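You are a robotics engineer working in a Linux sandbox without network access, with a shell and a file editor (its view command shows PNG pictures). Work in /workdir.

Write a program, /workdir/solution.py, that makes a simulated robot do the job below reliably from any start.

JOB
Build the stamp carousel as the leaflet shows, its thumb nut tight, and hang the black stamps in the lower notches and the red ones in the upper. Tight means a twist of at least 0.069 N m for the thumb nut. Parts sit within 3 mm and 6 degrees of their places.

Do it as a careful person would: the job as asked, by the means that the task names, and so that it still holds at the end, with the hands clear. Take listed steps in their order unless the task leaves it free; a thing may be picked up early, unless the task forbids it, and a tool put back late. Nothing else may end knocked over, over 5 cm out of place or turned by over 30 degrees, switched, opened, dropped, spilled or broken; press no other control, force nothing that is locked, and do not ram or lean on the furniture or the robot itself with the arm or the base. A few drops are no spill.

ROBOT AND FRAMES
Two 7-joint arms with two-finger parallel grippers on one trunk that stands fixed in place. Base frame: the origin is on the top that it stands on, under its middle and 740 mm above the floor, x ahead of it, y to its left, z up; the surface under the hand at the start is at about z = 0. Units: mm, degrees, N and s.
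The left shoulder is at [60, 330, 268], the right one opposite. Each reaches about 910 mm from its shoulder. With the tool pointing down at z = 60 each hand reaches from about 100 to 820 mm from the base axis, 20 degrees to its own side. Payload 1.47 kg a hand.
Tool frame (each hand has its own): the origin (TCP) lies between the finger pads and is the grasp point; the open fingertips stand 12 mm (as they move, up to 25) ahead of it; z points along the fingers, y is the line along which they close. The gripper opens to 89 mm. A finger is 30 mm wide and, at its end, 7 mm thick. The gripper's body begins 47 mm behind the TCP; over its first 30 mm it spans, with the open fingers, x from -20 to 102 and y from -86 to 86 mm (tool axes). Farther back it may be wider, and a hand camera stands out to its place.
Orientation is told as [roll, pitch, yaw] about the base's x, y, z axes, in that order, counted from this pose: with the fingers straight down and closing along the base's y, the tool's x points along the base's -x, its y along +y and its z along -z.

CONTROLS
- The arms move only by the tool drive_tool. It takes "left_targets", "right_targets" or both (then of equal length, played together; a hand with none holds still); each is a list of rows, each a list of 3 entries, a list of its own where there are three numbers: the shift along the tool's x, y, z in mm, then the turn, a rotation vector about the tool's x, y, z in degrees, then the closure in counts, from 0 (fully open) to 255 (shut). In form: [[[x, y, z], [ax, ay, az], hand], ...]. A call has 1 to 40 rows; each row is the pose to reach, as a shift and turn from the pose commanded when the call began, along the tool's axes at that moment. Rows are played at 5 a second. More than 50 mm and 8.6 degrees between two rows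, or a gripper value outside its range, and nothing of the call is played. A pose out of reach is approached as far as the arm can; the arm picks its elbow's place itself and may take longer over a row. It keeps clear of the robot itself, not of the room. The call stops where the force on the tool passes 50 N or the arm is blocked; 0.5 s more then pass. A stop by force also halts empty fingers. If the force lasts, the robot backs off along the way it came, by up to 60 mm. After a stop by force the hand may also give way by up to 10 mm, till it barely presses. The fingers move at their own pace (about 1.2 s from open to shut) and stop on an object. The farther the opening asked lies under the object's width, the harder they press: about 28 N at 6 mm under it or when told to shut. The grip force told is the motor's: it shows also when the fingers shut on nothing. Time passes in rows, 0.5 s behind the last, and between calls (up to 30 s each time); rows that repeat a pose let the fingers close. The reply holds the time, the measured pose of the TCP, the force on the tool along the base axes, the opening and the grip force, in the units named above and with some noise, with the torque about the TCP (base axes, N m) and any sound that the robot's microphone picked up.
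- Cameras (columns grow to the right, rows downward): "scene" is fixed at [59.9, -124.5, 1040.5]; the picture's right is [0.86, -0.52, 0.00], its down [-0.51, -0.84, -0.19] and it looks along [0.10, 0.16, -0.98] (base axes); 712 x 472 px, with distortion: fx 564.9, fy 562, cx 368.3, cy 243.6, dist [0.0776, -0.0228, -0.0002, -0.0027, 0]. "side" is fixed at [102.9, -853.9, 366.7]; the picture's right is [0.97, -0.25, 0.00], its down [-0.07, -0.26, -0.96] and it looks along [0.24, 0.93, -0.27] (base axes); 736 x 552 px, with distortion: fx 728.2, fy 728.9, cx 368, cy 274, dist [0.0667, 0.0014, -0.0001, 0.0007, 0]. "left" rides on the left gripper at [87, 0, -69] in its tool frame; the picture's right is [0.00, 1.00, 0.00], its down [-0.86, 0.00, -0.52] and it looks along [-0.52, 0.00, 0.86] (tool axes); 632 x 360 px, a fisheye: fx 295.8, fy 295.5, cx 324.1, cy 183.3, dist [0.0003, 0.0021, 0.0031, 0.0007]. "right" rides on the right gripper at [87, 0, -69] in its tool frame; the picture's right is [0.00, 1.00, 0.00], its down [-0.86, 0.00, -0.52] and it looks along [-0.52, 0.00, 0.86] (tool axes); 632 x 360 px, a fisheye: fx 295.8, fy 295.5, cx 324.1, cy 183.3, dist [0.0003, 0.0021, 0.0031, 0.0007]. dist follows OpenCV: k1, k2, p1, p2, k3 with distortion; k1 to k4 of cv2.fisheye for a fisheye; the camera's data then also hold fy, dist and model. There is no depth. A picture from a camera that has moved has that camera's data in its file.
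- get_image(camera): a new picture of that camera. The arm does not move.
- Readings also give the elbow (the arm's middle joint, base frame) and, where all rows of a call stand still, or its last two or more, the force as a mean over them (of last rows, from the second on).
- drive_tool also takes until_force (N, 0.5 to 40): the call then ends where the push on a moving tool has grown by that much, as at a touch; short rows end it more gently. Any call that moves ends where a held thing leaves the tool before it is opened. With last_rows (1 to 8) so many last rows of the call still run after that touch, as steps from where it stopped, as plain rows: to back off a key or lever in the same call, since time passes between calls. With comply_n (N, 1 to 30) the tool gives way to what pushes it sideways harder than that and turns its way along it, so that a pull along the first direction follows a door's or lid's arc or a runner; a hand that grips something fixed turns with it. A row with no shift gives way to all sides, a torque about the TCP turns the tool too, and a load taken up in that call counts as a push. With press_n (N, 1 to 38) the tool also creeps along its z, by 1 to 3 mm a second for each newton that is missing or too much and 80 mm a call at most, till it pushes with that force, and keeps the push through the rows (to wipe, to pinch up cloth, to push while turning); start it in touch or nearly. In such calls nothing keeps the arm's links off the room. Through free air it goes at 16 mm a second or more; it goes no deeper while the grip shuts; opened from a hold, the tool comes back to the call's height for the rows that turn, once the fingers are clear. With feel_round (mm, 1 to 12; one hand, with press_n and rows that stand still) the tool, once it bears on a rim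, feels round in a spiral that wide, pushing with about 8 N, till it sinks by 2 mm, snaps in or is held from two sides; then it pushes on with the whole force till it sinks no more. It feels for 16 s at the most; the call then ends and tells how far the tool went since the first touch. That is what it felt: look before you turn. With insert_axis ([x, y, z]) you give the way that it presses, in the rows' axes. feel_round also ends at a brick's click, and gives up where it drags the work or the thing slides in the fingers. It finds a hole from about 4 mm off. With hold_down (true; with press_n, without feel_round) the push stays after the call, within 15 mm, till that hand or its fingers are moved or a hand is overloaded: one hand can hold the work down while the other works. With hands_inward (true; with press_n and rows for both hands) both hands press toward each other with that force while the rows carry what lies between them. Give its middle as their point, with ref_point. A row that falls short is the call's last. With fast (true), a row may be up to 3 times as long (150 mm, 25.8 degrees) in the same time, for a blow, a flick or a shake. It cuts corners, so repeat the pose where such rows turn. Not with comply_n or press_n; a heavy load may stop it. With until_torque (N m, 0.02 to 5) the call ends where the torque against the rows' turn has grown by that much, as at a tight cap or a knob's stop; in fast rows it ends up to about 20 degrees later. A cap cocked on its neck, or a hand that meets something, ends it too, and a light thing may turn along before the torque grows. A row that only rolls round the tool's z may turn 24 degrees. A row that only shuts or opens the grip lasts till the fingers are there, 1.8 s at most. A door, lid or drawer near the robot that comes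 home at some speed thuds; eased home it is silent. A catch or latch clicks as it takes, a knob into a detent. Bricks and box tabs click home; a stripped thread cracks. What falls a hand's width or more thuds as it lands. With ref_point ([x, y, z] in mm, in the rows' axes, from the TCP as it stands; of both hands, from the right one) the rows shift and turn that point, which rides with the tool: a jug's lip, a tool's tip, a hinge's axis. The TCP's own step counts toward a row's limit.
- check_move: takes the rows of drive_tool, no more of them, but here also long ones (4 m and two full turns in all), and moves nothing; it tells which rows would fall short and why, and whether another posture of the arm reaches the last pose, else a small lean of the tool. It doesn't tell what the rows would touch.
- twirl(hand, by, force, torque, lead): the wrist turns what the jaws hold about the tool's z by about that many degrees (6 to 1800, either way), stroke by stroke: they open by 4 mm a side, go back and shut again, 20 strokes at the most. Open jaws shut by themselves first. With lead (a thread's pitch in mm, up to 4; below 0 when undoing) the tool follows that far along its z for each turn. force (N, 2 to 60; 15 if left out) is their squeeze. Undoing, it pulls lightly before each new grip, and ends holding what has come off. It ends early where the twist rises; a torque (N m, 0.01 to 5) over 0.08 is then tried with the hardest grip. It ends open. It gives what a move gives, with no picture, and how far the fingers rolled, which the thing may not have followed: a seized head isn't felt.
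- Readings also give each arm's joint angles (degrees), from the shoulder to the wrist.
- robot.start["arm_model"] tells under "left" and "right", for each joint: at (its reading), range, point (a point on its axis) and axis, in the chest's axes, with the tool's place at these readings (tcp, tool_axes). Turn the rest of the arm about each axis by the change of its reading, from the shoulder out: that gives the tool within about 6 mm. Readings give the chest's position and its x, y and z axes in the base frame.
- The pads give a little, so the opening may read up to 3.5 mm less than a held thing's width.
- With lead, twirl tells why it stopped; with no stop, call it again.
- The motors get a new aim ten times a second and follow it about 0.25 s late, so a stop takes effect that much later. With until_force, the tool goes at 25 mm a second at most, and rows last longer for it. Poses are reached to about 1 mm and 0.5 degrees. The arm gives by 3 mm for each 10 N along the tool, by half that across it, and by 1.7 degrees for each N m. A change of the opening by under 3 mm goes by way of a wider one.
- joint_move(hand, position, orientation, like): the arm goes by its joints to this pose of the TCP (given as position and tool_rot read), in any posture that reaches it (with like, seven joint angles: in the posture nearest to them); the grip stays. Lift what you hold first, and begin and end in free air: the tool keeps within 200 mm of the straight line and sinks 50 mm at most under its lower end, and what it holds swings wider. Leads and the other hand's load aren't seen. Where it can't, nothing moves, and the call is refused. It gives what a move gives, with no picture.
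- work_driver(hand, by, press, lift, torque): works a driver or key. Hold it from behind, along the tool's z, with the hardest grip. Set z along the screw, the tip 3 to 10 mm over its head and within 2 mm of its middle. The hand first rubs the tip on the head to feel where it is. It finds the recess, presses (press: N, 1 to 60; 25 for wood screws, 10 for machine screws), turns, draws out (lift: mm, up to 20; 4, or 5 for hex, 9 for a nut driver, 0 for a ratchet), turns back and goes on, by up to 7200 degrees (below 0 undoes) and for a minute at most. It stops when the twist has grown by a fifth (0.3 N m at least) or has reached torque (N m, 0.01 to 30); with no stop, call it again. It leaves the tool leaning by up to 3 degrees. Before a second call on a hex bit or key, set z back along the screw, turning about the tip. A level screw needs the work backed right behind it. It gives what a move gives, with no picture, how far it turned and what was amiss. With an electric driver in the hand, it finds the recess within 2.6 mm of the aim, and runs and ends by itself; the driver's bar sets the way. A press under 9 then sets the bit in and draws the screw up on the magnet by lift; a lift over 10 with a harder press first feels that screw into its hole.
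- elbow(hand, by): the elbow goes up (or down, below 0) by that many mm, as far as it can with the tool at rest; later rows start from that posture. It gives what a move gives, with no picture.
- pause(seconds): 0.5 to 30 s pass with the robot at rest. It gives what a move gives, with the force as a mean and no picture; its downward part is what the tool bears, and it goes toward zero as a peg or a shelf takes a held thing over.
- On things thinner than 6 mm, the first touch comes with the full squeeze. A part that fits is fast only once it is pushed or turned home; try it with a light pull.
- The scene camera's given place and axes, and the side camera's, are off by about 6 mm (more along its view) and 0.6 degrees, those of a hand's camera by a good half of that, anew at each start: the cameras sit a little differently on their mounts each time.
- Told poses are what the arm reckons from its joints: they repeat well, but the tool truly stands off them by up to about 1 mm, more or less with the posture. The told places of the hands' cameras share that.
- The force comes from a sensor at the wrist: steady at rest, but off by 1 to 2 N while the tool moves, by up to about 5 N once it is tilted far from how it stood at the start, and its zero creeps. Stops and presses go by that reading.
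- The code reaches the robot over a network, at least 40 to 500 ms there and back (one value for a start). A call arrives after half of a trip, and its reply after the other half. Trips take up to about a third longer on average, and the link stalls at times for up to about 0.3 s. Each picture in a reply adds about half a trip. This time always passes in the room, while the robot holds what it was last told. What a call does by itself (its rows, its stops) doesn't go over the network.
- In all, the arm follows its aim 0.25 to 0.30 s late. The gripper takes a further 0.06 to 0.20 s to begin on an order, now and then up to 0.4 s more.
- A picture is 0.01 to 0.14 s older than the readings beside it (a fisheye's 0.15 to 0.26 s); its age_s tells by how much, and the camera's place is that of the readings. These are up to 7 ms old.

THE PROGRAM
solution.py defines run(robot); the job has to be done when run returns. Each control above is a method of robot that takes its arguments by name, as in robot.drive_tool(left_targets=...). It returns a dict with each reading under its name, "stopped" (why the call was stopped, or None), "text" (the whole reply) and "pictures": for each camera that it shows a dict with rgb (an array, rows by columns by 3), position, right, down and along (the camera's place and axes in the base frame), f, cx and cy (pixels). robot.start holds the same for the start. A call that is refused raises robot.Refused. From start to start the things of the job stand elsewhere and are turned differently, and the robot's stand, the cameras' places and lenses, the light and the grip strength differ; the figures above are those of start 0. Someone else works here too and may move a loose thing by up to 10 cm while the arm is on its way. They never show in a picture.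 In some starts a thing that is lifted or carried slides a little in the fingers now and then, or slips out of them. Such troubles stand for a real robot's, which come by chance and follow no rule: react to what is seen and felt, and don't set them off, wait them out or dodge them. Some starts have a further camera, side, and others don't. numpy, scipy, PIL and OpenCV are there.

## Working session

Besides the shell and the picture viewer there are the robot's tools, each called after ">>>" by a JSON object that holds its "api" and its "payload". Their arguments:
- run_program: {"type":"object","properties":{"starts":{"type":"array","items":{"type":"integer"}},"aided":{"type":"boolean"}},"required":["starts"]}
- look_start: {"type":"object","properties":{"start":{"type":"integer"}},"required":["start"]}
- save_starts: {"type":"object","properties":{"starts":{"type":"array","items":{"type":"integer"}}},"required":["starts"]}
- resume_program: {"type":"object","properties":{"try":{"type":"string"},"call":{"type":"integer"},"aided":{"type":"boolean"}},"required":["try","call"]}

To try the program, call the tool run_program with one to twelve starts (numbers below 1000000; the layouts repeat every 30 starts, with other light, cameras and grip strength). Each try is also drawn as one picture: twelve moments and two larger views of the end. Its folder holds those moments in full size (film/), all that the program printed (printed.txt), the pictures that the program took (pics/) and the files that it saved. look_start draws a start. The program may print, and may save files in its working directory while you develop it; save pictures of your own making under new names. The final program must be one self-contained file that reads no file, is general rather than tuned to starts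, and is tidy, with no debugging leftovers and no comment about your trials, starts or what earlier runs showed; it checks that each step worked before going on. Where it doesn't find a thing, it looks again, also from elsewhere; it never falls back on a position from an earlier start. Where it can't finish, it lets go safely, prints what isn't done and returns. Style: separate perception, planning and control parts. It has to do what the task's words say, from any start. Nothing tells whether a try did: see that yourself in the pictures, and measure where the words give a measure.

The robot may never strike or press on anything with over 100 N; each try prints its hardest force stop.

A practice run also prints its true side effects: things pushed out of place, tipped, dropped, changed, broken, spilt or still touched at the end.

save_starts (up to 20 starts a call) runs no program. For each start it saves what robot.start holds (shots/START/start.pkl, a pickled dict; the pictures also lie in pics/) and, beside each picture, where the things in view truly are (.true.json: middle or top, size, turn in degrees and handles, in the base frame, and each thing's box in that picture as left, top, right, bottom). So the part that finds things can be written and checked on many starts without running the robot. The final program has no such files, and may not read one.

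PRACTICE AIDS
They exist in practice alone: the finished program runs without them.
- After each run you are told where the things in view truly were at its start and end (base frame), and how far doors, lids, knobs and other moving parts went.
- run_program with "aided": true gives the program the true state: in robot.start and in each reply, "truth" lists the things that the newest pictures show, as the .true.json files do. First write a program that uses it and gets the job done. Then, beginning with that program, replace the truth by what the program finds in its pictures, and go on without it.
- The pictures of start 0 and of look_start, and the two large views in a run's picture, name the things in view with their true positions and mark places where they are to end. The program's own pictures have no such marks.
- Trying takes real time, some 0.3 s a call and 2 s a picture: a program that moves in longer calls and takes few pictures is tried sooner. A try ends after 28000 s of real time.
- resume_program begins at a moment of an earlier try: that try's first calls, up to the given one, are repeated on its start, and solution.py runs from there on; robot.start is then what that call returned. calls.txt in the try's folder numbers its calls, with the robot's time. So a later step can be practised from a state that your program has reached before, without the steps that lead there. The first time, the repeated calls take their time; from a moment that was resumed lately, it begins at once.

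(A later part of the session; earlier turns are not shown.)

View /workdir/tmp/m0.png

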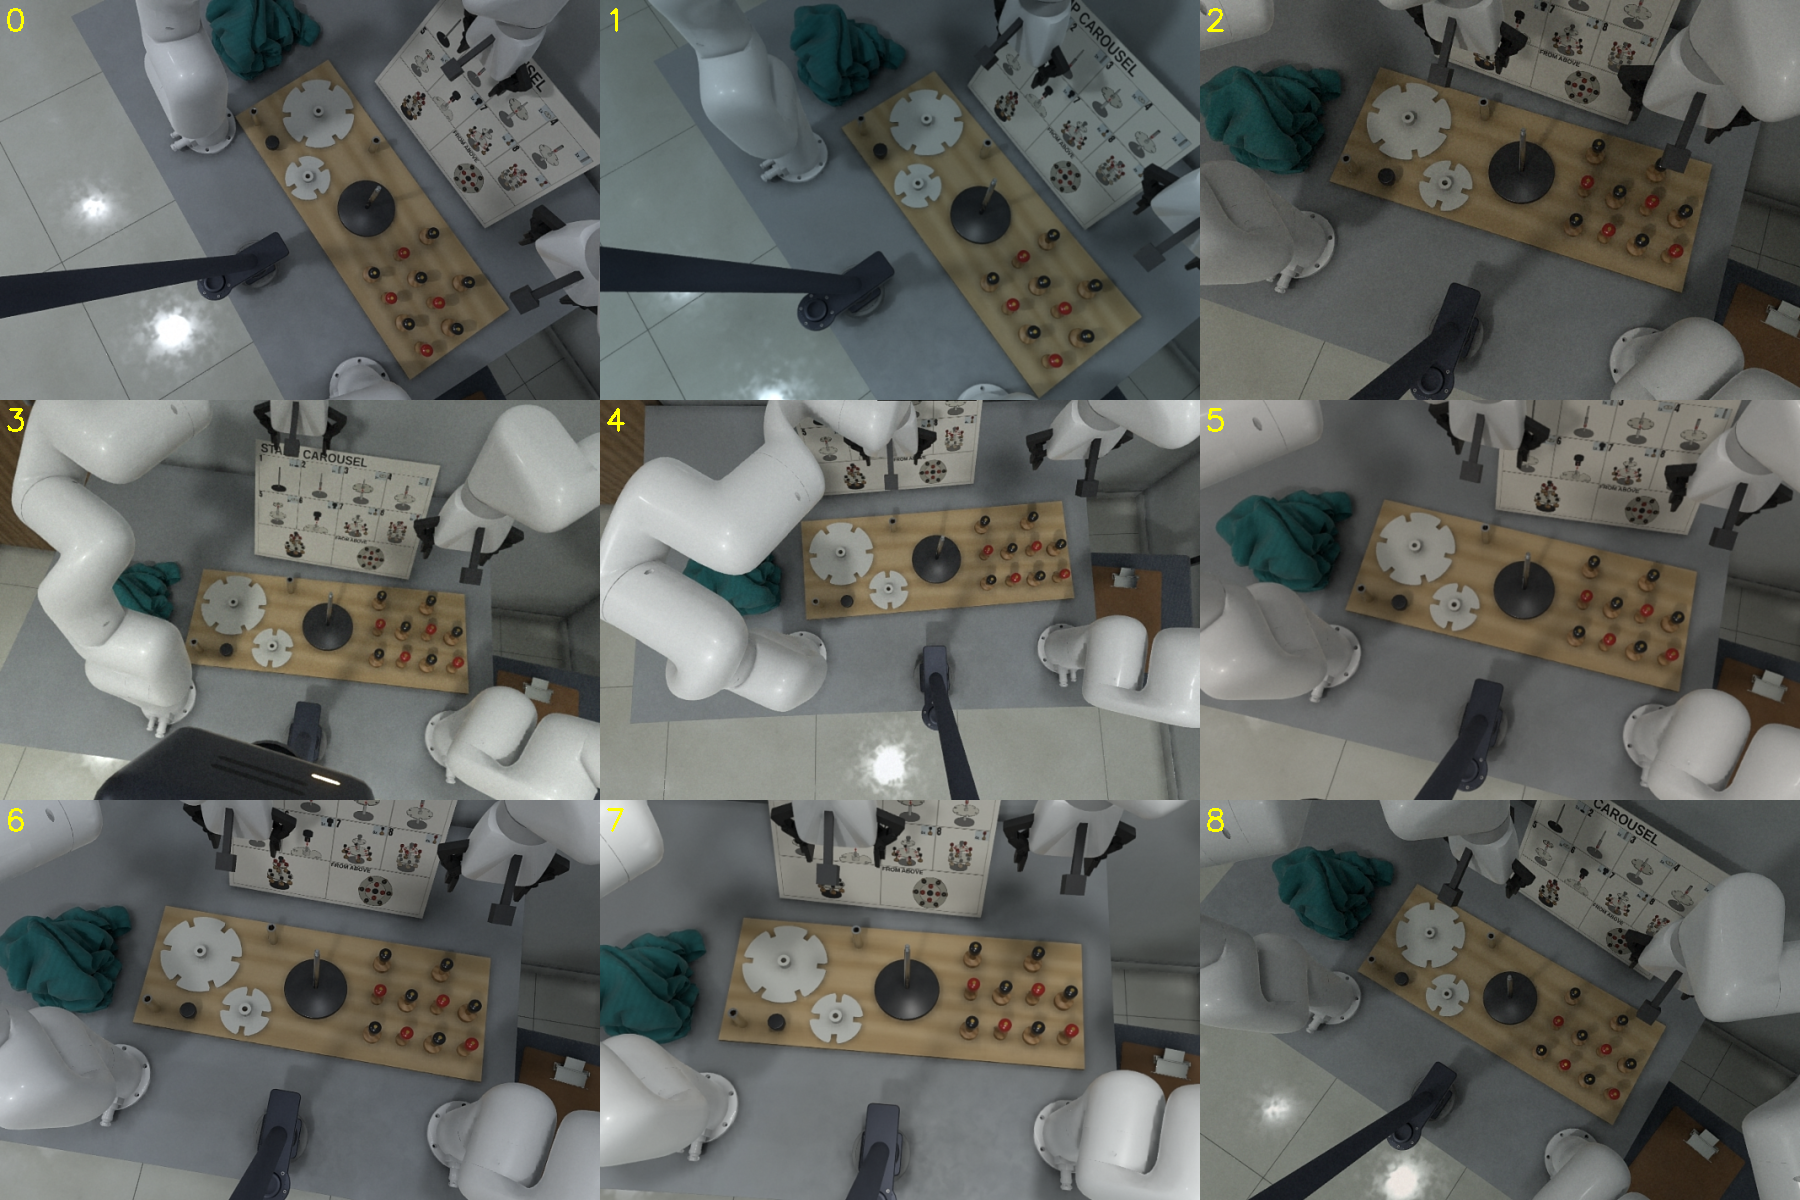

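View /workdir/tmp/m9.png

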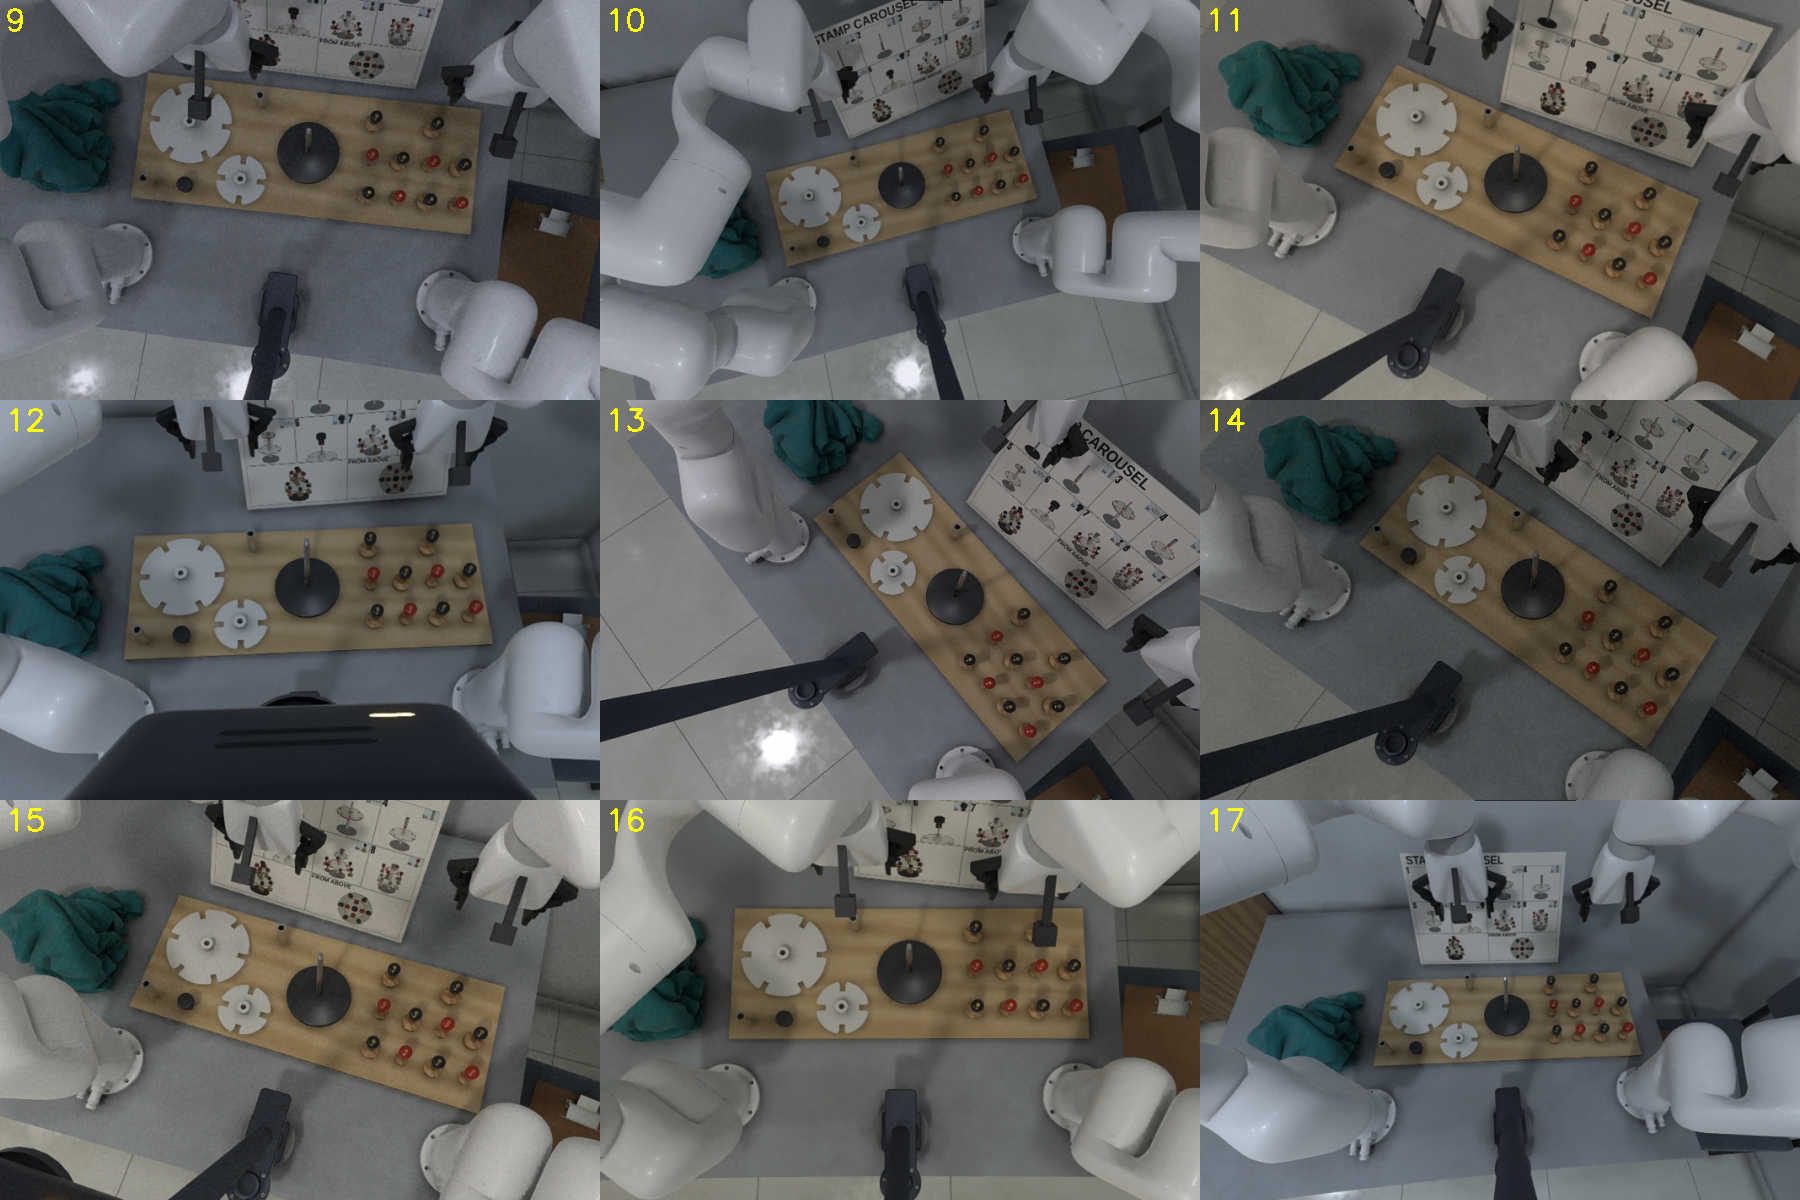

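View /workdir/tmp/m18.png

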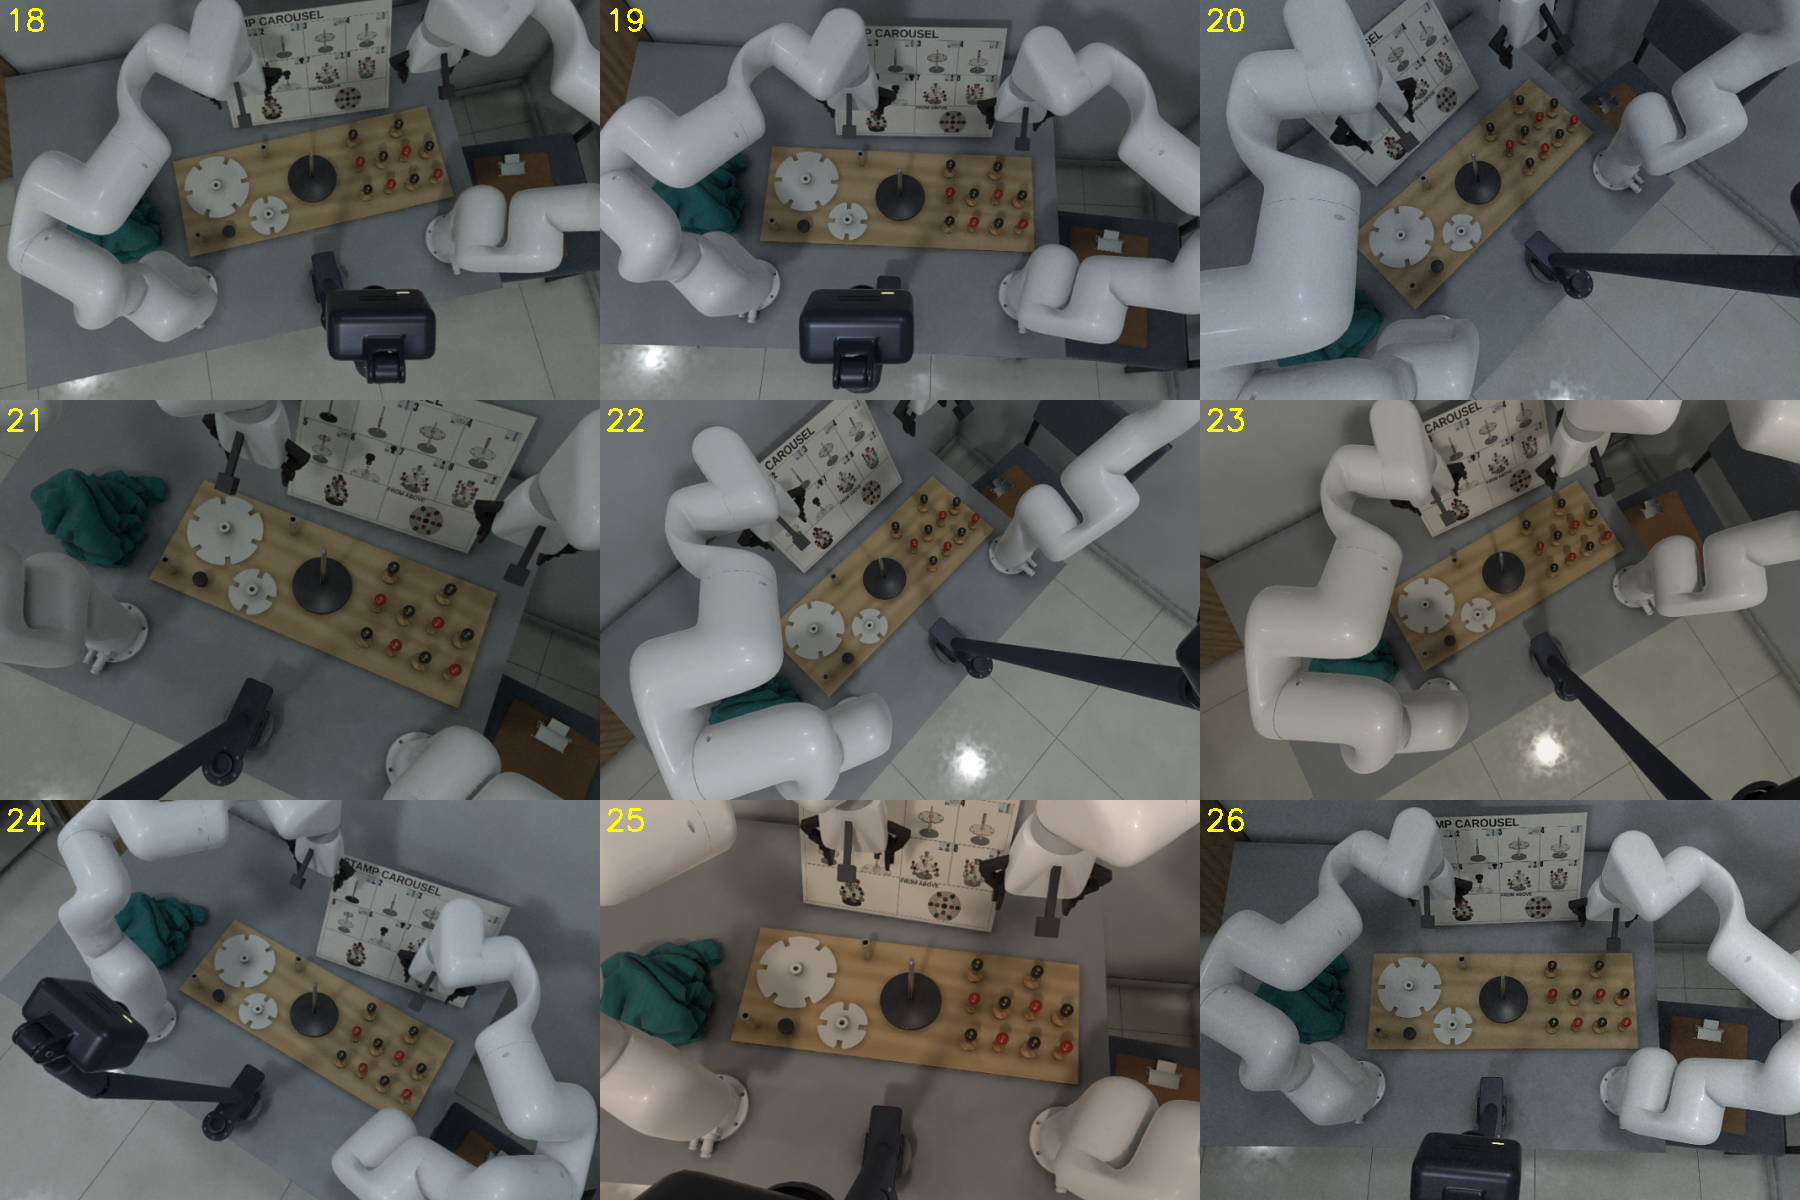

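```bash
cd /workdir; python3 -c "
import json, numpy as np
for i in range(30):
    T=json.load(open(f'shots/{i}/pics/000_scene.true.json'))['things']
    f=[t for t in T if t['name']=='carousel foot'][0]
    c=np.array(f['centre'][:2]); a=np.radians(f['yaw']+90)
    R=np.array([[np.cos(a),np.sin(a)],[-np.sin(a),np.cos(a)]])
    print(i,f['centre'],f['yaw'],f['size'],len(T),set(t['yaw'] for t in T), ' '.join(t['name'][:3]+str(np.round(R@(np.array(t['centre'][:2])-c)).astype(int).tolist()).replace(' ','') for t in T[1:]) if i<6 else '')
"
python3 -c "
import pickle, numpy as np, cv2
from PIL import Image
s=pickle.load(open('/workdir/shots/3/start.pkl','rb'))
im=s['pictures']['left']['rgb'][::-1,::-1]
im=cv2.resize(im,None,fx=2.5,fy=2.5,interpolation=cv2.INTER_CUBIC)
Image.fromarray(np.clip(im*1.6,0,255).astype(np.uint8)).save('/workdir/tmp/a.png')
s=pickle.load(open('/workdir/shots/0/start.pkl','rb'))
im=s['pictures']['side']['rgb'][180:552,190:530]
im=cv2.resize(im,None,fx=3.5,fy=3.5,interpolation=cv2.INTER_CUBIC)
Image.fromarray(np.clip(im*1.8,0,255).astype(np.uint8)).save('/workdir/tmp/b.png')
"
```

```text
0 [271.0, -16.0, 107.0] -87.0 [128.0, 128.0, 198.0] 16 {-87.0} spa[91,104] lar[36,244] bla[-76,-125] bla[-76,-244] bla[-1,-185] bla[-2,-305] bla[75,-125] bla[73,-245] spa[-94,305] sma[-69,130] red[-76,-185] red[-77,-304] red[-1,-125] red[-2,-245] thu[-94,235]
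1 [298.0, -14.0, 107.0] -91.0 [128.0, 128.0, 198.0] 16 {-91.0} spa[89,106] lar[34,246] bla[-75,-125] bla[-75,-245] bla[0,-185] bla[0,-305] bla[75,-125] bla[75,-245] spa[-96,305] sma[-71,130] red[-75,-185] red[-75,-305] red[0,-125] red[0,-245] thu[-96,235]
2 [325.0, -11.0, 107.0] -89.0 [128.0, 128.0, 198.0] 16 {-89.0} spa[90,104] lar[35,244] bla[-75,-125] bla[-75,-245] bla[0,-185] bla[0,-305] bla[75,-125] bla[75,-245] spa[-95,305] sma[-70,130] red[-75,-185] red[-75,-305] red[0,-125] red[0,-245] thu[-95,235]
3 [286.0, -15.0, 107.0] -88.0 [128.0, 128.0, 198.0] 16 {-88.0} spa[90,105] lar[35,245] bla[-74,-125] bla[-75,-246] bla[1,-185] bla[1,-305] bla[76,-125] bla[76,-245] spa[-95,305] sma[-71,130] red[-75,-186] red[-74,-306] red[1,-125] red[0,-245] thu[-96,234]
4 [300.0, -19.0, 107.0] -87.0 [128.0, 128.0, 198.0] 16 {-87.0} spa[90,104] lar[35,245] bla[-76,-125] bla[-75,-245] bla[-1,-185] bla[0,-305] bla[75,-125] bla[74,-245] spa[-95,304] sma[-70,130] red[-76,-185] red[-75,-305] red[-1,-125] red[-1,-245] thu[-95,234]
5 [287.0, -15.0, 107.0] -90.0 [128.0, 128.0, 198.0] 16 {-90.0} spa[90,105] lar[35,245] bla[-75,-125] bla[-75,-245] bla[0,-185] bla[0,-305] bla[75,-125] bla[75,-245] spa[-95,305] sma[-70,130] red[-75,-185] red[-75,-305] red[0,-125] red[0,-245] thu[-95,235]
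6 [297.0, -15.0, 107.0] -90.0 [128.0, 128.0, 198.0] 16 {-90.0} 
7 [315.0, -19.0, 107.0] -90.0 [128.0, 128.0, 198.0] 16 {-90.0} 
8 [285.0, -17.0, 107.0] -88.0 [128.0, 128.0, 198.0] 16 {-88.0} 
9 [318.0, -11.0, 107.0] -88.0 [128.0, 128.0, 198.0] 16 {-88.0} 
10 [290.0, -18.0, 107.0] -89.0 [128.0, 128.0, 198.0] 16 {-89.0} 
11 [300.0, -15.0, 107.0] -90.0 [128.0, 128.0, 198.0] 16 {-90.0} 
12 [300.0, -15.0, 107.0] -90.0 [128.0, 128.0, 198.0] 16 {-90.0} 
13 [280.0, -21.0, 107.0] -88.0 [128.0, 128.0, 198.0] 16 {-88.0} 
14 [301.0, -21.0, 107.0] -91.0 [128.0, 128.0, 198.0] 16 {-91.0} 
15 [290.0, -13.0, 107.0] -92.0 [128.0, 128.0, 198.0] 16 {-92.0} 
16 [300.0, -15.0, 107.0] -90.0 [128.0, 128.0, 198.0] 16 {-90.0} 
17 [297.0, -15.0, 107.0] -92.0 [128.0, 128.0, 198.0] 16 {-92.0} 
18 [285.0, -19.0, 107.0] -89.0 [128.0, 128.0, 198.0] 16 {-89.0} 
19 [300.0, -15.0, 107.0] -90.0 [128.0, 128.0, 198.0] 16 {-90.0} 
20 [295.0, -21.0, 107.0] -88.0 [128.0, 128.0, 198.0] 16 {-88.0} 
21 [320.0, -17.0, 107.0] -90.0 [128.0, 128.0, 198.0] 16 {-90.0} 
22 [279.0, -15.0, 107.0] -91.0 [128.0, 128.0, 198.0] 16 {-91.0} 
23 [290.0, -15.0, 107.0] -88.0 [128.0, 128.0, 198.0] 16 {-88.0} 
24 [295.0, -22.0, 107.0] -90.0 [128.0, 128.0, 198.0] 16 {-90.0} 
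25 [310.0, -19.0, 107.0] -92.0 [128.0, 128.0, 198.0] 16 {-92.0} 
26 [290.0, -21.0, 107.0] -89.0 [128.0, 128.0, 198.0] 16 {-89.0} 
27 [277.0, -19.0, 107.0] -88.0 [128.0, 128.0, 198.0] 16 {-88.0} 
28 [300.0, -15.0, 107.0] -90.0 [128.0, 128.0, 198.0] 16 {-90.0} 
29 [282.0, -21.0, 107.0] -91.0 [128.0, 128.0, 198.0] 16 {-91.0} 
```

View /workdir/tmp/a.png

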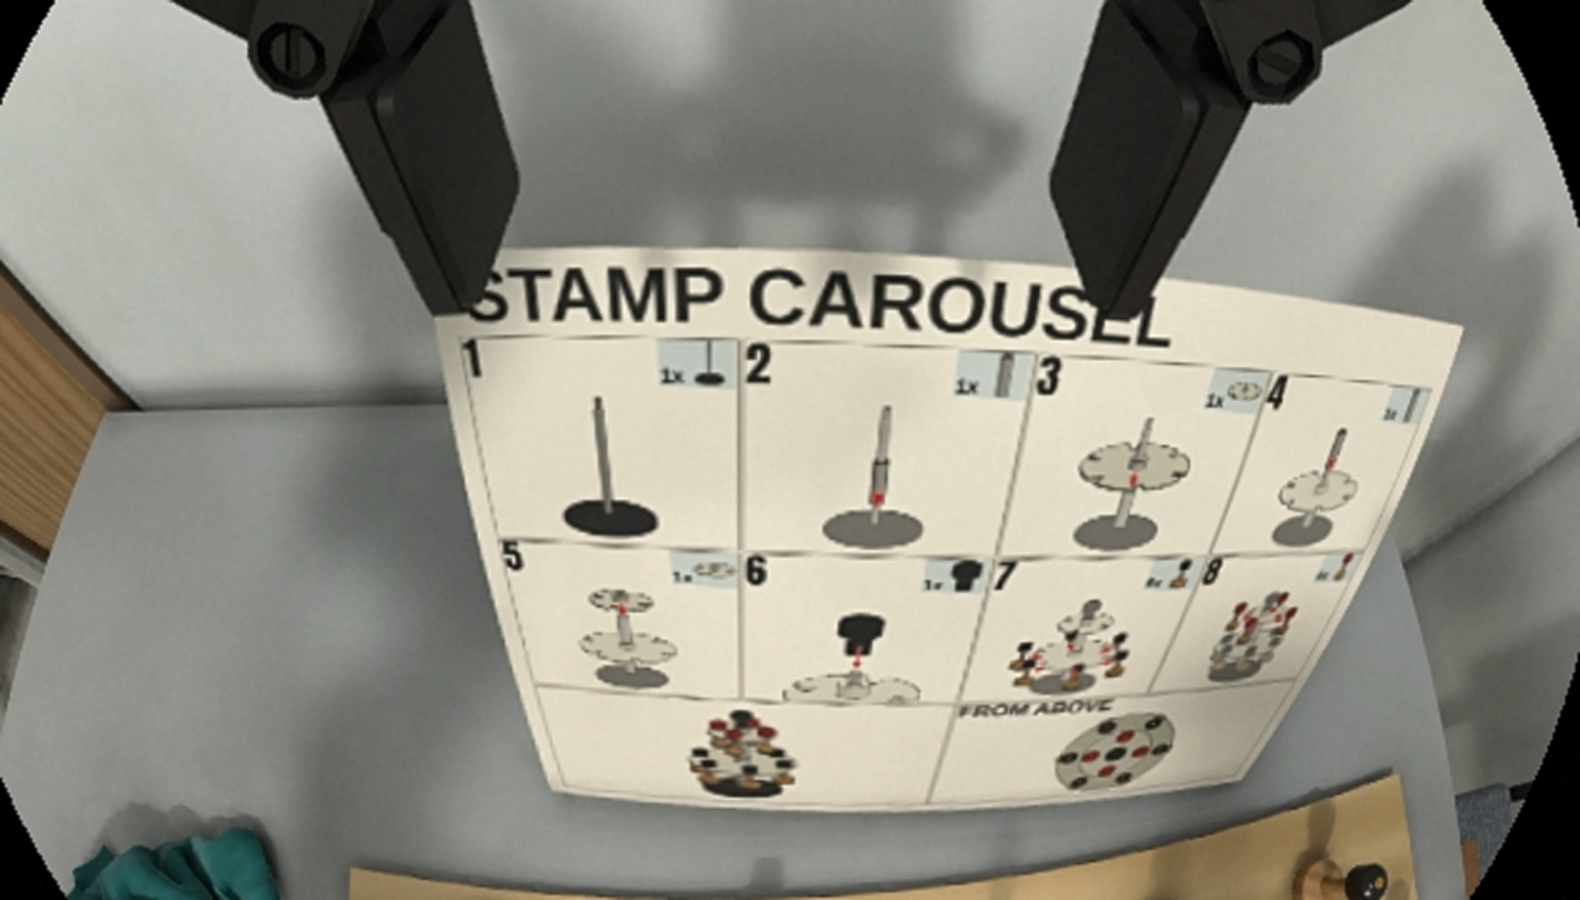

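View /workdir/tmp/b.png

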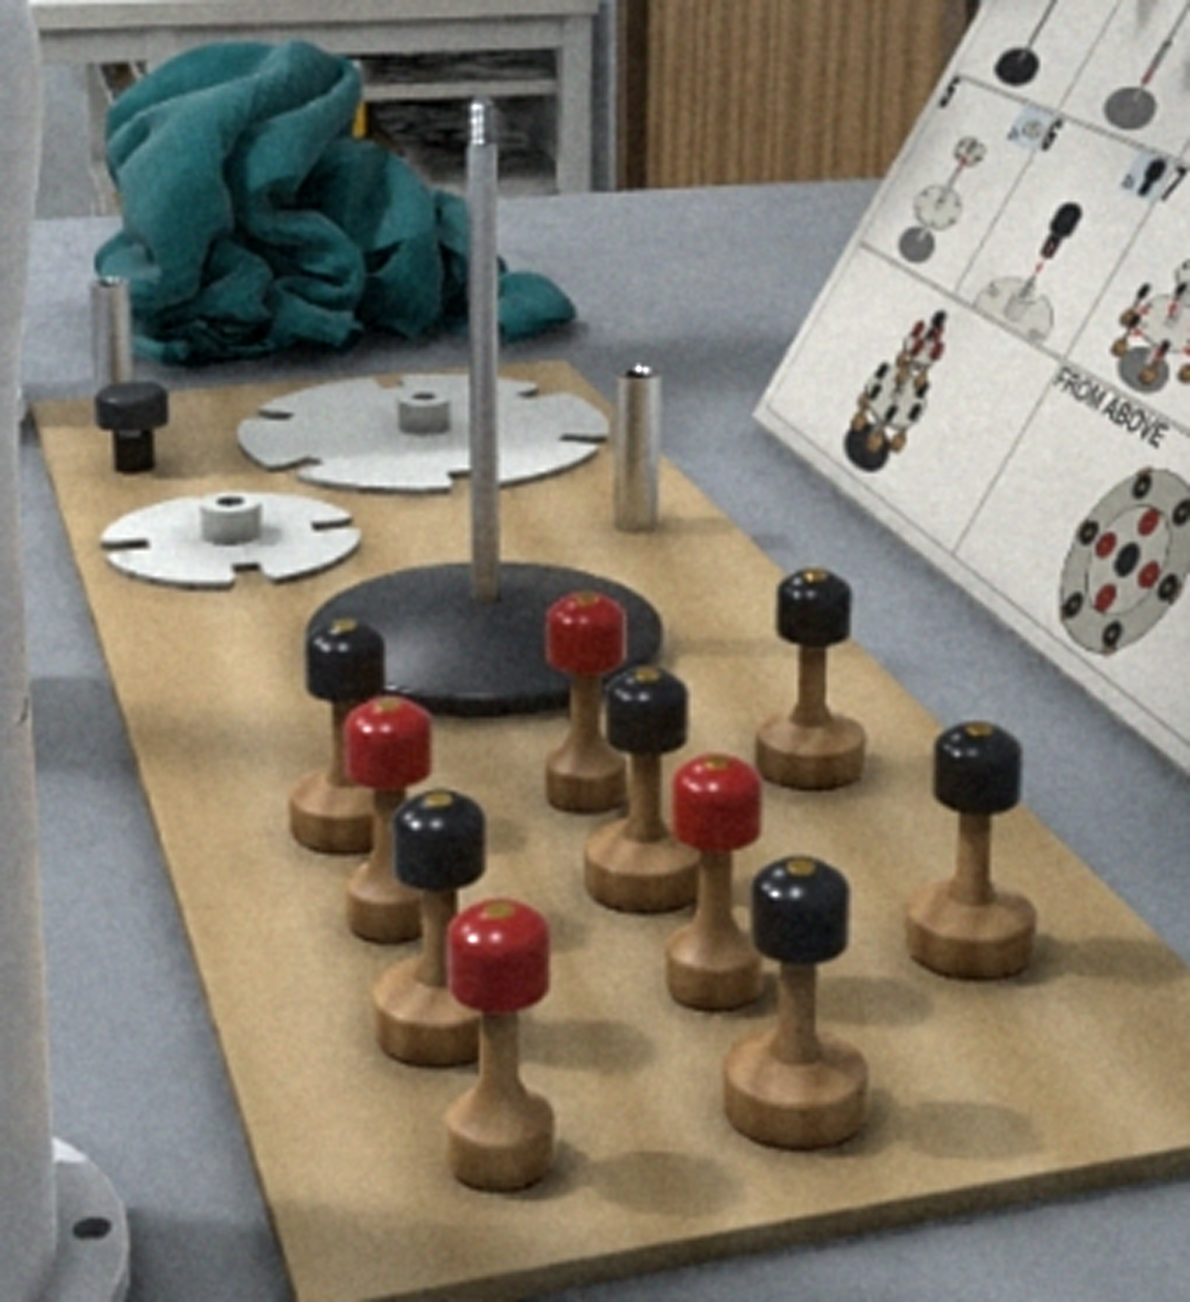

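```bash
cd /workdir
cat > lib0.py <<'EOF'
import numpy as np, pickle, time
from scipy.spatial.transform import Rotation as Rot, Slerp
R0=np.diag([-1.,1.,-1.])
def rpy2R(r): return Rot.from_euler('xyz',r,degrees=True).as_matrix()@R0
def R2rpy(R): return Rot.from_matrix(R@R0).as_euler('xyz',degrees=True)
def tool(az,tilt=0.):
    "fingers lean toward azimuth az by tilt; camera behind/below"
    return Rot.from_euler('z',az,degrees=True).as_matrix()@Rot.from_euler('y',-tilt,degrees=True).as_matrix()@R0
class Arm:
    def __init__(s,robot,side):
        s.r=robot; s.side=side; s.grip=0; s.last=robot.start; s.sync()
    def meas(s,rep=None):
        rep=rep or s.last
        return np.array(rep[s.side+'_position'],float), rpy2R(rep[s.side+'_tool_rot'])
    def sync(s): s.p,s.R=s.meas()
    def rows(s,p,R,grip,step=40,astep=7.5):
        d=s.R.T@(np.array(p,float)-s.p); rv=Rot.from_matrix(s.R.T@R).as_rotvec(degrees=True)
        n=max(1,int(np.ceil(max(np.linalg.norm(d)/step,np.linalg.norm(rv)/astep))))
        return [[(d*k/n).tolist(),(rv*k/n).tolist(),int(grip)] for k in range(1,n+1)]
    def go(s,p=None,R=None,grip=None,step=40,astep=7.5,hold=0,**kw):
        p=s.p if p is None else np.array(p,float); R=s.R if R is None else R
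        if grip is not None: s.grip=grip
        rows=s.rows(p,R,s.grip,step,astep); rows+= [rows[-1]]*hold
        t=time.time()
        rep=s.r.drive_tool(**{s.side+'_targets':rows},**kw); s.last=rep
        s.p,s.R=p,R
        mp,mR=s.meas()
        print(s.side,'t',rep['time_s'],'real %.1f'%(time.time()-t),'to',np.round(p,1),'err',np.round(mp-p,1),'aerr',np.round(Rot.from_matrix(mR@R.T).as_rotvec(degrees=True),1),'F',rep[s.side+'_contact_force'],'T',rep[s.side+'_torque'],'gap',rep[s.side+'_finger_gap'],rep[s.side+'_grip_force'],'q',rep[s.side+'_joint angles'],rep['stopped'],list(rep.get('pictures',{})))
        if rep['stopped']: s.sync(); print(rep['text'])
        return rep
EOF
cat lib0.py > solution.py; cat >> solution.py <<'EOF'
def run(robot):
    L=Arm(robot,'left'); Rr=Arm(robot,'right')
    print([m for m in dir(robot) if not m.startswith('_')])
    T=robot.start['truth']; print(type(T), T if not isinstance(T,list) else T[:2])
    shots=[]
    def pic(c):
        t=time.time(); r=robot.get_image(camera=c); print('pic',c,r['time_s'],'%.1f'%(time.time()-t)); shots.append(r); return r
    rep=L.go([420,100,300]); print(rep['text']); print({k:v for k,v in rep.items() if k not in('pictures','text','truth')})
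    r=pic('left'); print(r['text'])
    # leaflet
    L.go([400,-20,300],tool(0,15)); pic('left')
    L.go([330,100,300],tool(0,0)); pic('left')
    L.go([294,230,150],tool(0,0)); pic('left')
    L.go([294,230,80],tool(0,0)); pic('left'); pic('side')
    L.go([195,110,120],tool(0,0)); 
    L.go([195,110,120],tool(-60,0)); pic('left')
    L.go([195,110,60],tool(-60,0)); pic('left'); pic('side')
    L.go([195,110,280],tool(-60,0))
    L.go([271,-16,250],tool(-60,0)); pic('left'); pic('side')
    L.go([271,-16,250],tool(-60,35)); pic('left'); pic('side')
    L.go([271,-16,270],tool(0,35)); pic('left'); pic('side')
    L.go([271,-16,270],tool(0,0)); pic('left'); pic('side')
    for g in (100,150,180,200,220,255):
        L.go(grip=g,hold=3); pic('left')
    pic('side')
    pickle.dump(shots,open('shots.pkl','wb'))
EOF
```

```text
(no output)
```

>>> {"api": "run_program", "payload": {"starts": [0], "aided": true}}

```text
start 0: the program crashed; ended at 2 s after 2 calls; force stops 0; side effects: none; picture: runs/003_start0/film.png
truly, at the start (base frame, mm): carousel foot middle [271.0, -16.0, 107.0], turned -87.0 degrees; spacer sleeve middle [356.0, 93.0, 41.0], turned -87.0 degrees; large notched disc middle [294.0, 230.0, 17.0], turned -87.0 degrees; black rubber stamp middle [202.0, -145.0, 41.0], turned -87.0 degrees; black rubber stamp middle [208.0, -264.0, 41.0], turned -87.0 degrees; black rubber stamp middle [280.0, -201.0, 41.0], turned -87.0 degrees; black rubber stamp middle [285.0, -321.0, 41.0], turned -87.0 degrees; black rubber stamp middle [352.0, -137.0, 41.0], turned -87.0 degrees; black rubber stamp middle [357.0, -257.0, 41.0], turned -87.0 degrees; spacer sleeve middle [161.0, 284.0, 41.0], turned -87.0 degrees; small notched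 disc middle [195.0, 110.0, 17.0], turned -87.0 degrees; red rubber stamp middle [205.0, -205.0, 41.0], turned -87.0 degrees; red rubber stamp middle [210.0, -324.0, 41.0], turned -87.0 degrees; red rubber stamp middle [277.0, -141.0, 41.0], turned -87.0 degrees; red rubber stamp middle [282.0, -261.0, 41.0], turned -87.0 degrees; thumb nut middle [165.0, 214.0, 26.0], turned -87.0 degrees
truly, at the end (base frame, mm): carousel foot middle [271.0, -16.0, 107.0], turned -87.0 degrees; spacer sleeve middle [356.0, 93.0, 41.0], turned -87.0 degrees; large notched disc middle [294.0, 230.0, 17.0], turned -87.0 degrees; black rubber stamp middle [202.0, -145.0, 41.0], turned -87.0 degrees; black rubber stamp middle [208.0, -264.0, 41.0], turned -87.0 degrees; black rubber stamp middle [280.0, -201.0, 41.0], turned -87.0 degrees; black rubber stamp middle [285.0, -321.0, 41.0], turned -87.0 degrees; black rubber stamp middle [352.0, -137.0, 41.0], turned -87.0 degrees; black rubber stamp middle [357.0, -257.0, 41.0], turned -87.0 degrees; spacer sleeve middle [161.0, 284.0, 41.0], turned -87.0 degrees; small notched disc middle [195.0, 110.0, 17.0], turned -87.0 degrees; red rubber stamp middle [205.0, -205.0, 41.0], turned -87.0 degrees; red rubber stamp middle [210.0, -324.0, 41.0], turned -87.0 degrees; red rubber stamp middle [277.0, -141.0, 41.0], turned -87.0 degrees; red rubber stamp middle [282.0, -261.0, 41.0], turned -87.0 degrees; thumb nut middle [165.0, 214.0, 26.0], turned -87.0 degrees
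p_z': [8.0, 207.0]}, {'name': 'spacer sleeve', 'centre': [356.0, 93.0, 41.0], 'size': [18.0, 18.0, 65.0], 'yaw': -87.0, 'tilt': 0, 'foot_top_z': [8.0, 73.0]}]
left t 1.4 real 1.6 to [420. 100. 300.] err [-0.2  0.2 -0.7] aerr [-0.1 -0.1 -0. ] F [0.0, 0.0, 0.3] T [0.0, 0.0, 0.0] gap 88.8 0.2 q [2.7, -11.6, 27.1, 116.1, 5.5, 74.2, -152.0] None []
time_s: 1.4
left_position: [419.8, 100.2, 299.3]
left_tool_rot: [-0.1, -0.1, 0.1]
left_contact_force: [0.0, 0.0, 0.3]
left_torque: [0.0, 0.0, 0.0]
left_finger_gap: 88.8
left_grip_force: 0.2
left_joint angles: [2.7, -11.6, 27.1, 116.1, 5.5, 74.2, -152.0]
left_elbow: [45.1, 306.9, 564.0]
right_position: [382.0, -260.2, 353.6]
right_tool_rot: [0.0, 0.0, 0.1]
right_contact_force: [-0.1, 0.0, 0.0]
right_torque: [0.01, -0.01, 0.0]
right_finger_gap: 88.8
right_grip_force: 0.1
right_joint angles: [74.5, -43.2, -40.4, 121.4, -26.4, 93.7, -139.2]
right_elbow: [46.8, -504.2, 508.9]
left joints allow a turn about the tool's z of: [20.0, -360.0]
chest position: [0.0, -0.1, 268.0]
chest axes: [[1.0, 0.0001, 0.0], [-0.0001, 1.0, 0.0], [0.0, 0.0, 1.0]]
{'stopped': None, 'time_s': 1.4, 'left_position': [419.8, 100.2, 299.3], 'left_tool_rot': [-0.1, -0.1, 0.1], 'left_contact_force': [0.0, 0.0, 0.3], 'left_torque': [0.0, 0.0, 0.0], 'left_finger_gap': 88.8, 'left_grip_force': 0.2, 'left_joint angles': [2.7, -11.6, 27.1, 116.1, 5.5, 74.2, -152.0], 'left_elbow': [45.1, 306.9, 564.0], 'right_position': [382.0, -260.2, 353.6], 'right_tool_rot': [0.0, 0.0, 0.1], 'right_contact_force': [-0.1, 0.0, 0.0], 'right_torque': [0.01, -0.01, 0.0], 'right_finger_gap': 88.8, 'right_grip_force': 0.1, 'right_joint angles': [74.5, -43.2, -40.4, 121.4, -26.4, 93.7, -139.2], 'right_elbow': [46.8, -504.2, 508.9], "left joints allow a turn about the tool's z of": [20.0, -360.0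], 'chest position': [0.0, -0.1, 268.0], 'chest axes': [[1.0, 0.0001, 0.0], [-0.0001, 1.0, 0.0], [0.0, 0.0, 1.0]]}
Traceback (most recent call last):
  File "solution.py", line 39, in run
    r=pic('left'); print(r['text'])
  File "solution.py", line 37, in pic
    t=time.time(); r=robot.get_image(camera=c); print('pic',c,r['time_s'],'%.1f'%(time.time()-t)); shots.append(r); return r
                                                              ~^^^^^^^^^^
KeyError: 'time_s'
```

```bash
cd /workdir; python3 - <<'EOF'
s=open('solution.py').read()
s=s.replace("print('pic',c,r['time_s'],'%.1f'%(time.time()-t)); shots.append(r)","print('pic',c,'%.1f'%(time.time()-t)); r['L']=L.last; shots.append(r)")
s=s.replace("; print(rep['text']); print({k:v for k,v in rep.items() if k not in('pictures','text','truth')})","")
s=s.replace("print(type(T), T if not isinstance(T,list) else T[:2])","pass")
open('solution.py','w').write(s)
EOF
```

```text
(no output)
```

>>> {"api": "run_program", "payload": {"starts": [0], "aided": true}}

```text
start 0: the program ran to its end; ended at 39 s after 43 calls; force stops 0; side effects: none; picture: runs/004_start0/film.png
truly, at the start (base frame, mm): carousel foot middle [271.0, -16.0, 107.0], turned -87.0 degrees; spacer sleeve middle [356.0, 93.0, 41.0], turned -87.0 degrees; large notched disc middle [294.0, 230.0, 17.0], turned -87.0 degrees; black rubber stamp middle [202.0, -145.0, 41.0], turned -87.0 degrees; black rubber stamp middle [208.0, -264.0, 41.0], turned -87.0 degrees; black rubber stamp middle [280.0, -201.0, 41.0], turned -87.0 degrees; black rubber stamp middle [285.0, -321.0, 41.0], turned -87.0 degrees; black rubber stamp middle [352.0, -137.0, 41.0], turned -87.0 degrees; black rubber stamp middle [357.0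, -257.0, 41.0], turned -87.0 degrees; spacer sleeve middle [161.0, 284.0, 41.0], turned -87.0 degrees; small notched disc middle [195.0, 110.0, 17.0], turned -87.0 degrees; red rubber stamp middle [205.0, -205.0, 41.0], turned -87.0 degrees; red rubber stamp middle [210.0, -324.0, 41.0], turned -87.0 degrees; red rubber stamp middle [277.0, -141.0, 41.0], turned -87.0 degrees; red rubber stamp middle [282.0, -261.0, 41.0], turned -87.0 degrees; thumb nut middle [165.0, 214.0, 26.0], turned -87.0 degrees
truly, at the end (base frame, mm): carousel foot middle [271.0, -16.0, 107.0], turned -87.0 degrees; spacer sleeve middle [356.0, 93.0, 41.0], turned -87.0 degrees; large notched disc middle [294.0, 230.0, 17.0], turned -87.0 degrees; black rubber stamp middle [202.0, -145.0, 41.0], turned -87.0 degrees; black rubber stamp middle [208.0, -264.0, 41.0], turned -87.0 degrees; black rubber stamp middle [280.0, -201.0, 41.0], turned -87.0 degrees; black rubber stamp middle [285.0, -321.0, 41.0], turned -87.0 degrees; black rubber stamp middle [352.0, -137.0, 41.0], turned -87.0 degrees; black rubber stamp middle [357.0, -257.0, 41.0], turned -87.0 degrees; spacer sleeve middle [161.0, 284.0, 41.0], turned -87.0 degrees; small notched disc middle [195.0, 110.0, 17.0], turned -87.0 degrees; red rubber stamp middle [205.0, -205.0, 41.0], turned -87.0 degrees; red rubber stamp middle [210.0, -324.0, 41.0], turned -87.0 degrees; red rubber stamp middle [277.0, -141.0, 41.0], turned -87.0 degrees; red rubber stamp middle [282.0, -261.0, 41.0], turned -87.0 degrees; thumb nut middle [165.0, 214.0, 26.0], turned -87.0 degrees
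 0.2  0.1 -0.1] F [0.2, 0.3, 0.5] T [-0.06, 0.03, 0.0] gap 88.8 0.0 q [77.4, -23.5, -23.6, 170.4, -17.2, 32.7, -169.9] None []
pic left 1.8
pic side 1.6
left t 16.8 real 2.6 to [195. 110. 280.] err [ 0.   0.4 -0.5] aerr [-0.2 -0.  -0. ] F [0.3, 0.5, 0.0] T [-0.09, 0.03, 0.0] gap 88.8 0.2 q [88.8, -49.1, -21.4, 144.9, -16.1, 82.4, -163.4] None []
left t 18.3 real 2.6 to [271. -16. 250.] err [-0.3 -0.1 -0.4] aerr [ 0.3  0.2 -0. ] F [0.2, 0.3, 0.5] T [-0.05, 0.03, -0.01] gap 88.8 0.1 q [95.7, -15.7, -33.9, 126.7, -9.4, 67.0, -173.4] None []
pic left 1.8
pic side 1.6
left t 20.4 real 2.0 to [271. -16. 250.] err [-0.4  0.3  0. ] aerr [-0.  -0.1  0.2] F [0.3, 0.6, 0.4] T [-0.04, 0.05, -0.05] gap 88.8 0.1 q [82.1, -38.0, -26.5, 157.8, -34.1, 24.7, -157.1] None []
pic left 1.8
pic side 1.8
left t 23.4 real 3.3 to [271. -16. 270.] err [-0.4 -0.2 -0.3] aerr [-0.3 -0.1 -0. ] F [0.2, 0.6, 0.1] T [-0.08, 0.02, -0.08] gap 88.8 0.1 q [61.8, -22.8, 11.3, 139.4, -35.2, 56.6, -89.2] None []
pic left 2.7
pic side 1.5
left t 25.7 real 2.3 to [271. -16. 270.] err [-0.8 -0.4 -0.2] aerr [ 0.1  0.1 -0.1] F [0.3, 0.0, 0.0] T [-0.01, 0.04, 0.0] gap 88.8 0.1 q [64.9, -13.7, -5.6, 124.2, -1.4, 69.6, -120.2] None []
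pic left 1.9
pic side 1.5
left t 28.3 real 2.3 to [271. -16. 270.] err [-0.6 -0.4 -0.3] aerr [ 0.2  0.1 -0.1] F [0.1, 0.1, -0.1] T [-0.01, 0.01, -0.01] gap 54.0 0.1 q [64.9, -13.7, -5.6, 124.2, -1.4, 69.5, -120.2] None []
pic left 1.8
left t 30.4 real 2.0 to [271. -16. 270.] err [-0.6 -0.4 -0.3] aerr [ 0.2  0.1 -0.1] F [0.2, 0.2, 0.2] T [-0.03, 0.02, -0.01] gap 36.8 0.0 q [64.9, -13.7, -5.6, 124.2, -1.4, 69.5, -120.2] None []
pic left 1.8
left t 32.4 real 1.6 to [271. -16. 270.] err [-0.6 -0.4 -0.4] aerr [ 0.2  0.1 -0.1] F [0.0, 0.1, 0.2] T [-0.01, -0.01, -0.01] gap 26.0 0.1 q [64.9, -13.7, -5.6, 124.2, -1.4, 69.5, -120.2] None []
pic left 1.8
left t 34.4 real 2.1 to [271. -16. 270.] err [-0.6 -0.4 -0.4] aerr [ 0.2  0.1 -0.1] F [-0.1, 0.3, 0.4] T [-0.05, -0.02, -0.01] gap 18.8 0.1 q [64.9, -13.7, -5.6, 124.2, -1.4, 69.5, -120.2] None []
pic left 2.5
left t 36.5 real 2.3 to [271. -16. 270.] err [-0.7 -0.4 -0.5] aerr [ 0.2  0.1 -0.1] F [0.0, 0.1, 0.3] T [-0.01, -0.01, -0.01] gap 12.0 0.1 q [64.9, -13.6, -5.6, 124.2, -1.4, 69.5, -120.2] None []
pic left 1.9
left t 38.7 real 2.2 to [271. -16. 270.] err [-0.6 -0.4 -0.5] aerr [ 0.2  0.1 -0.1] F [0.0, 0.2, 0.0] T [-0.04, -0.01, -0.01] gap 0.0 22.8 q [64.9, -13.6, -5.6, 124.2, -1.4, 69.5, -120.1] None []
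pic left 1.8
pic side 1.4
```

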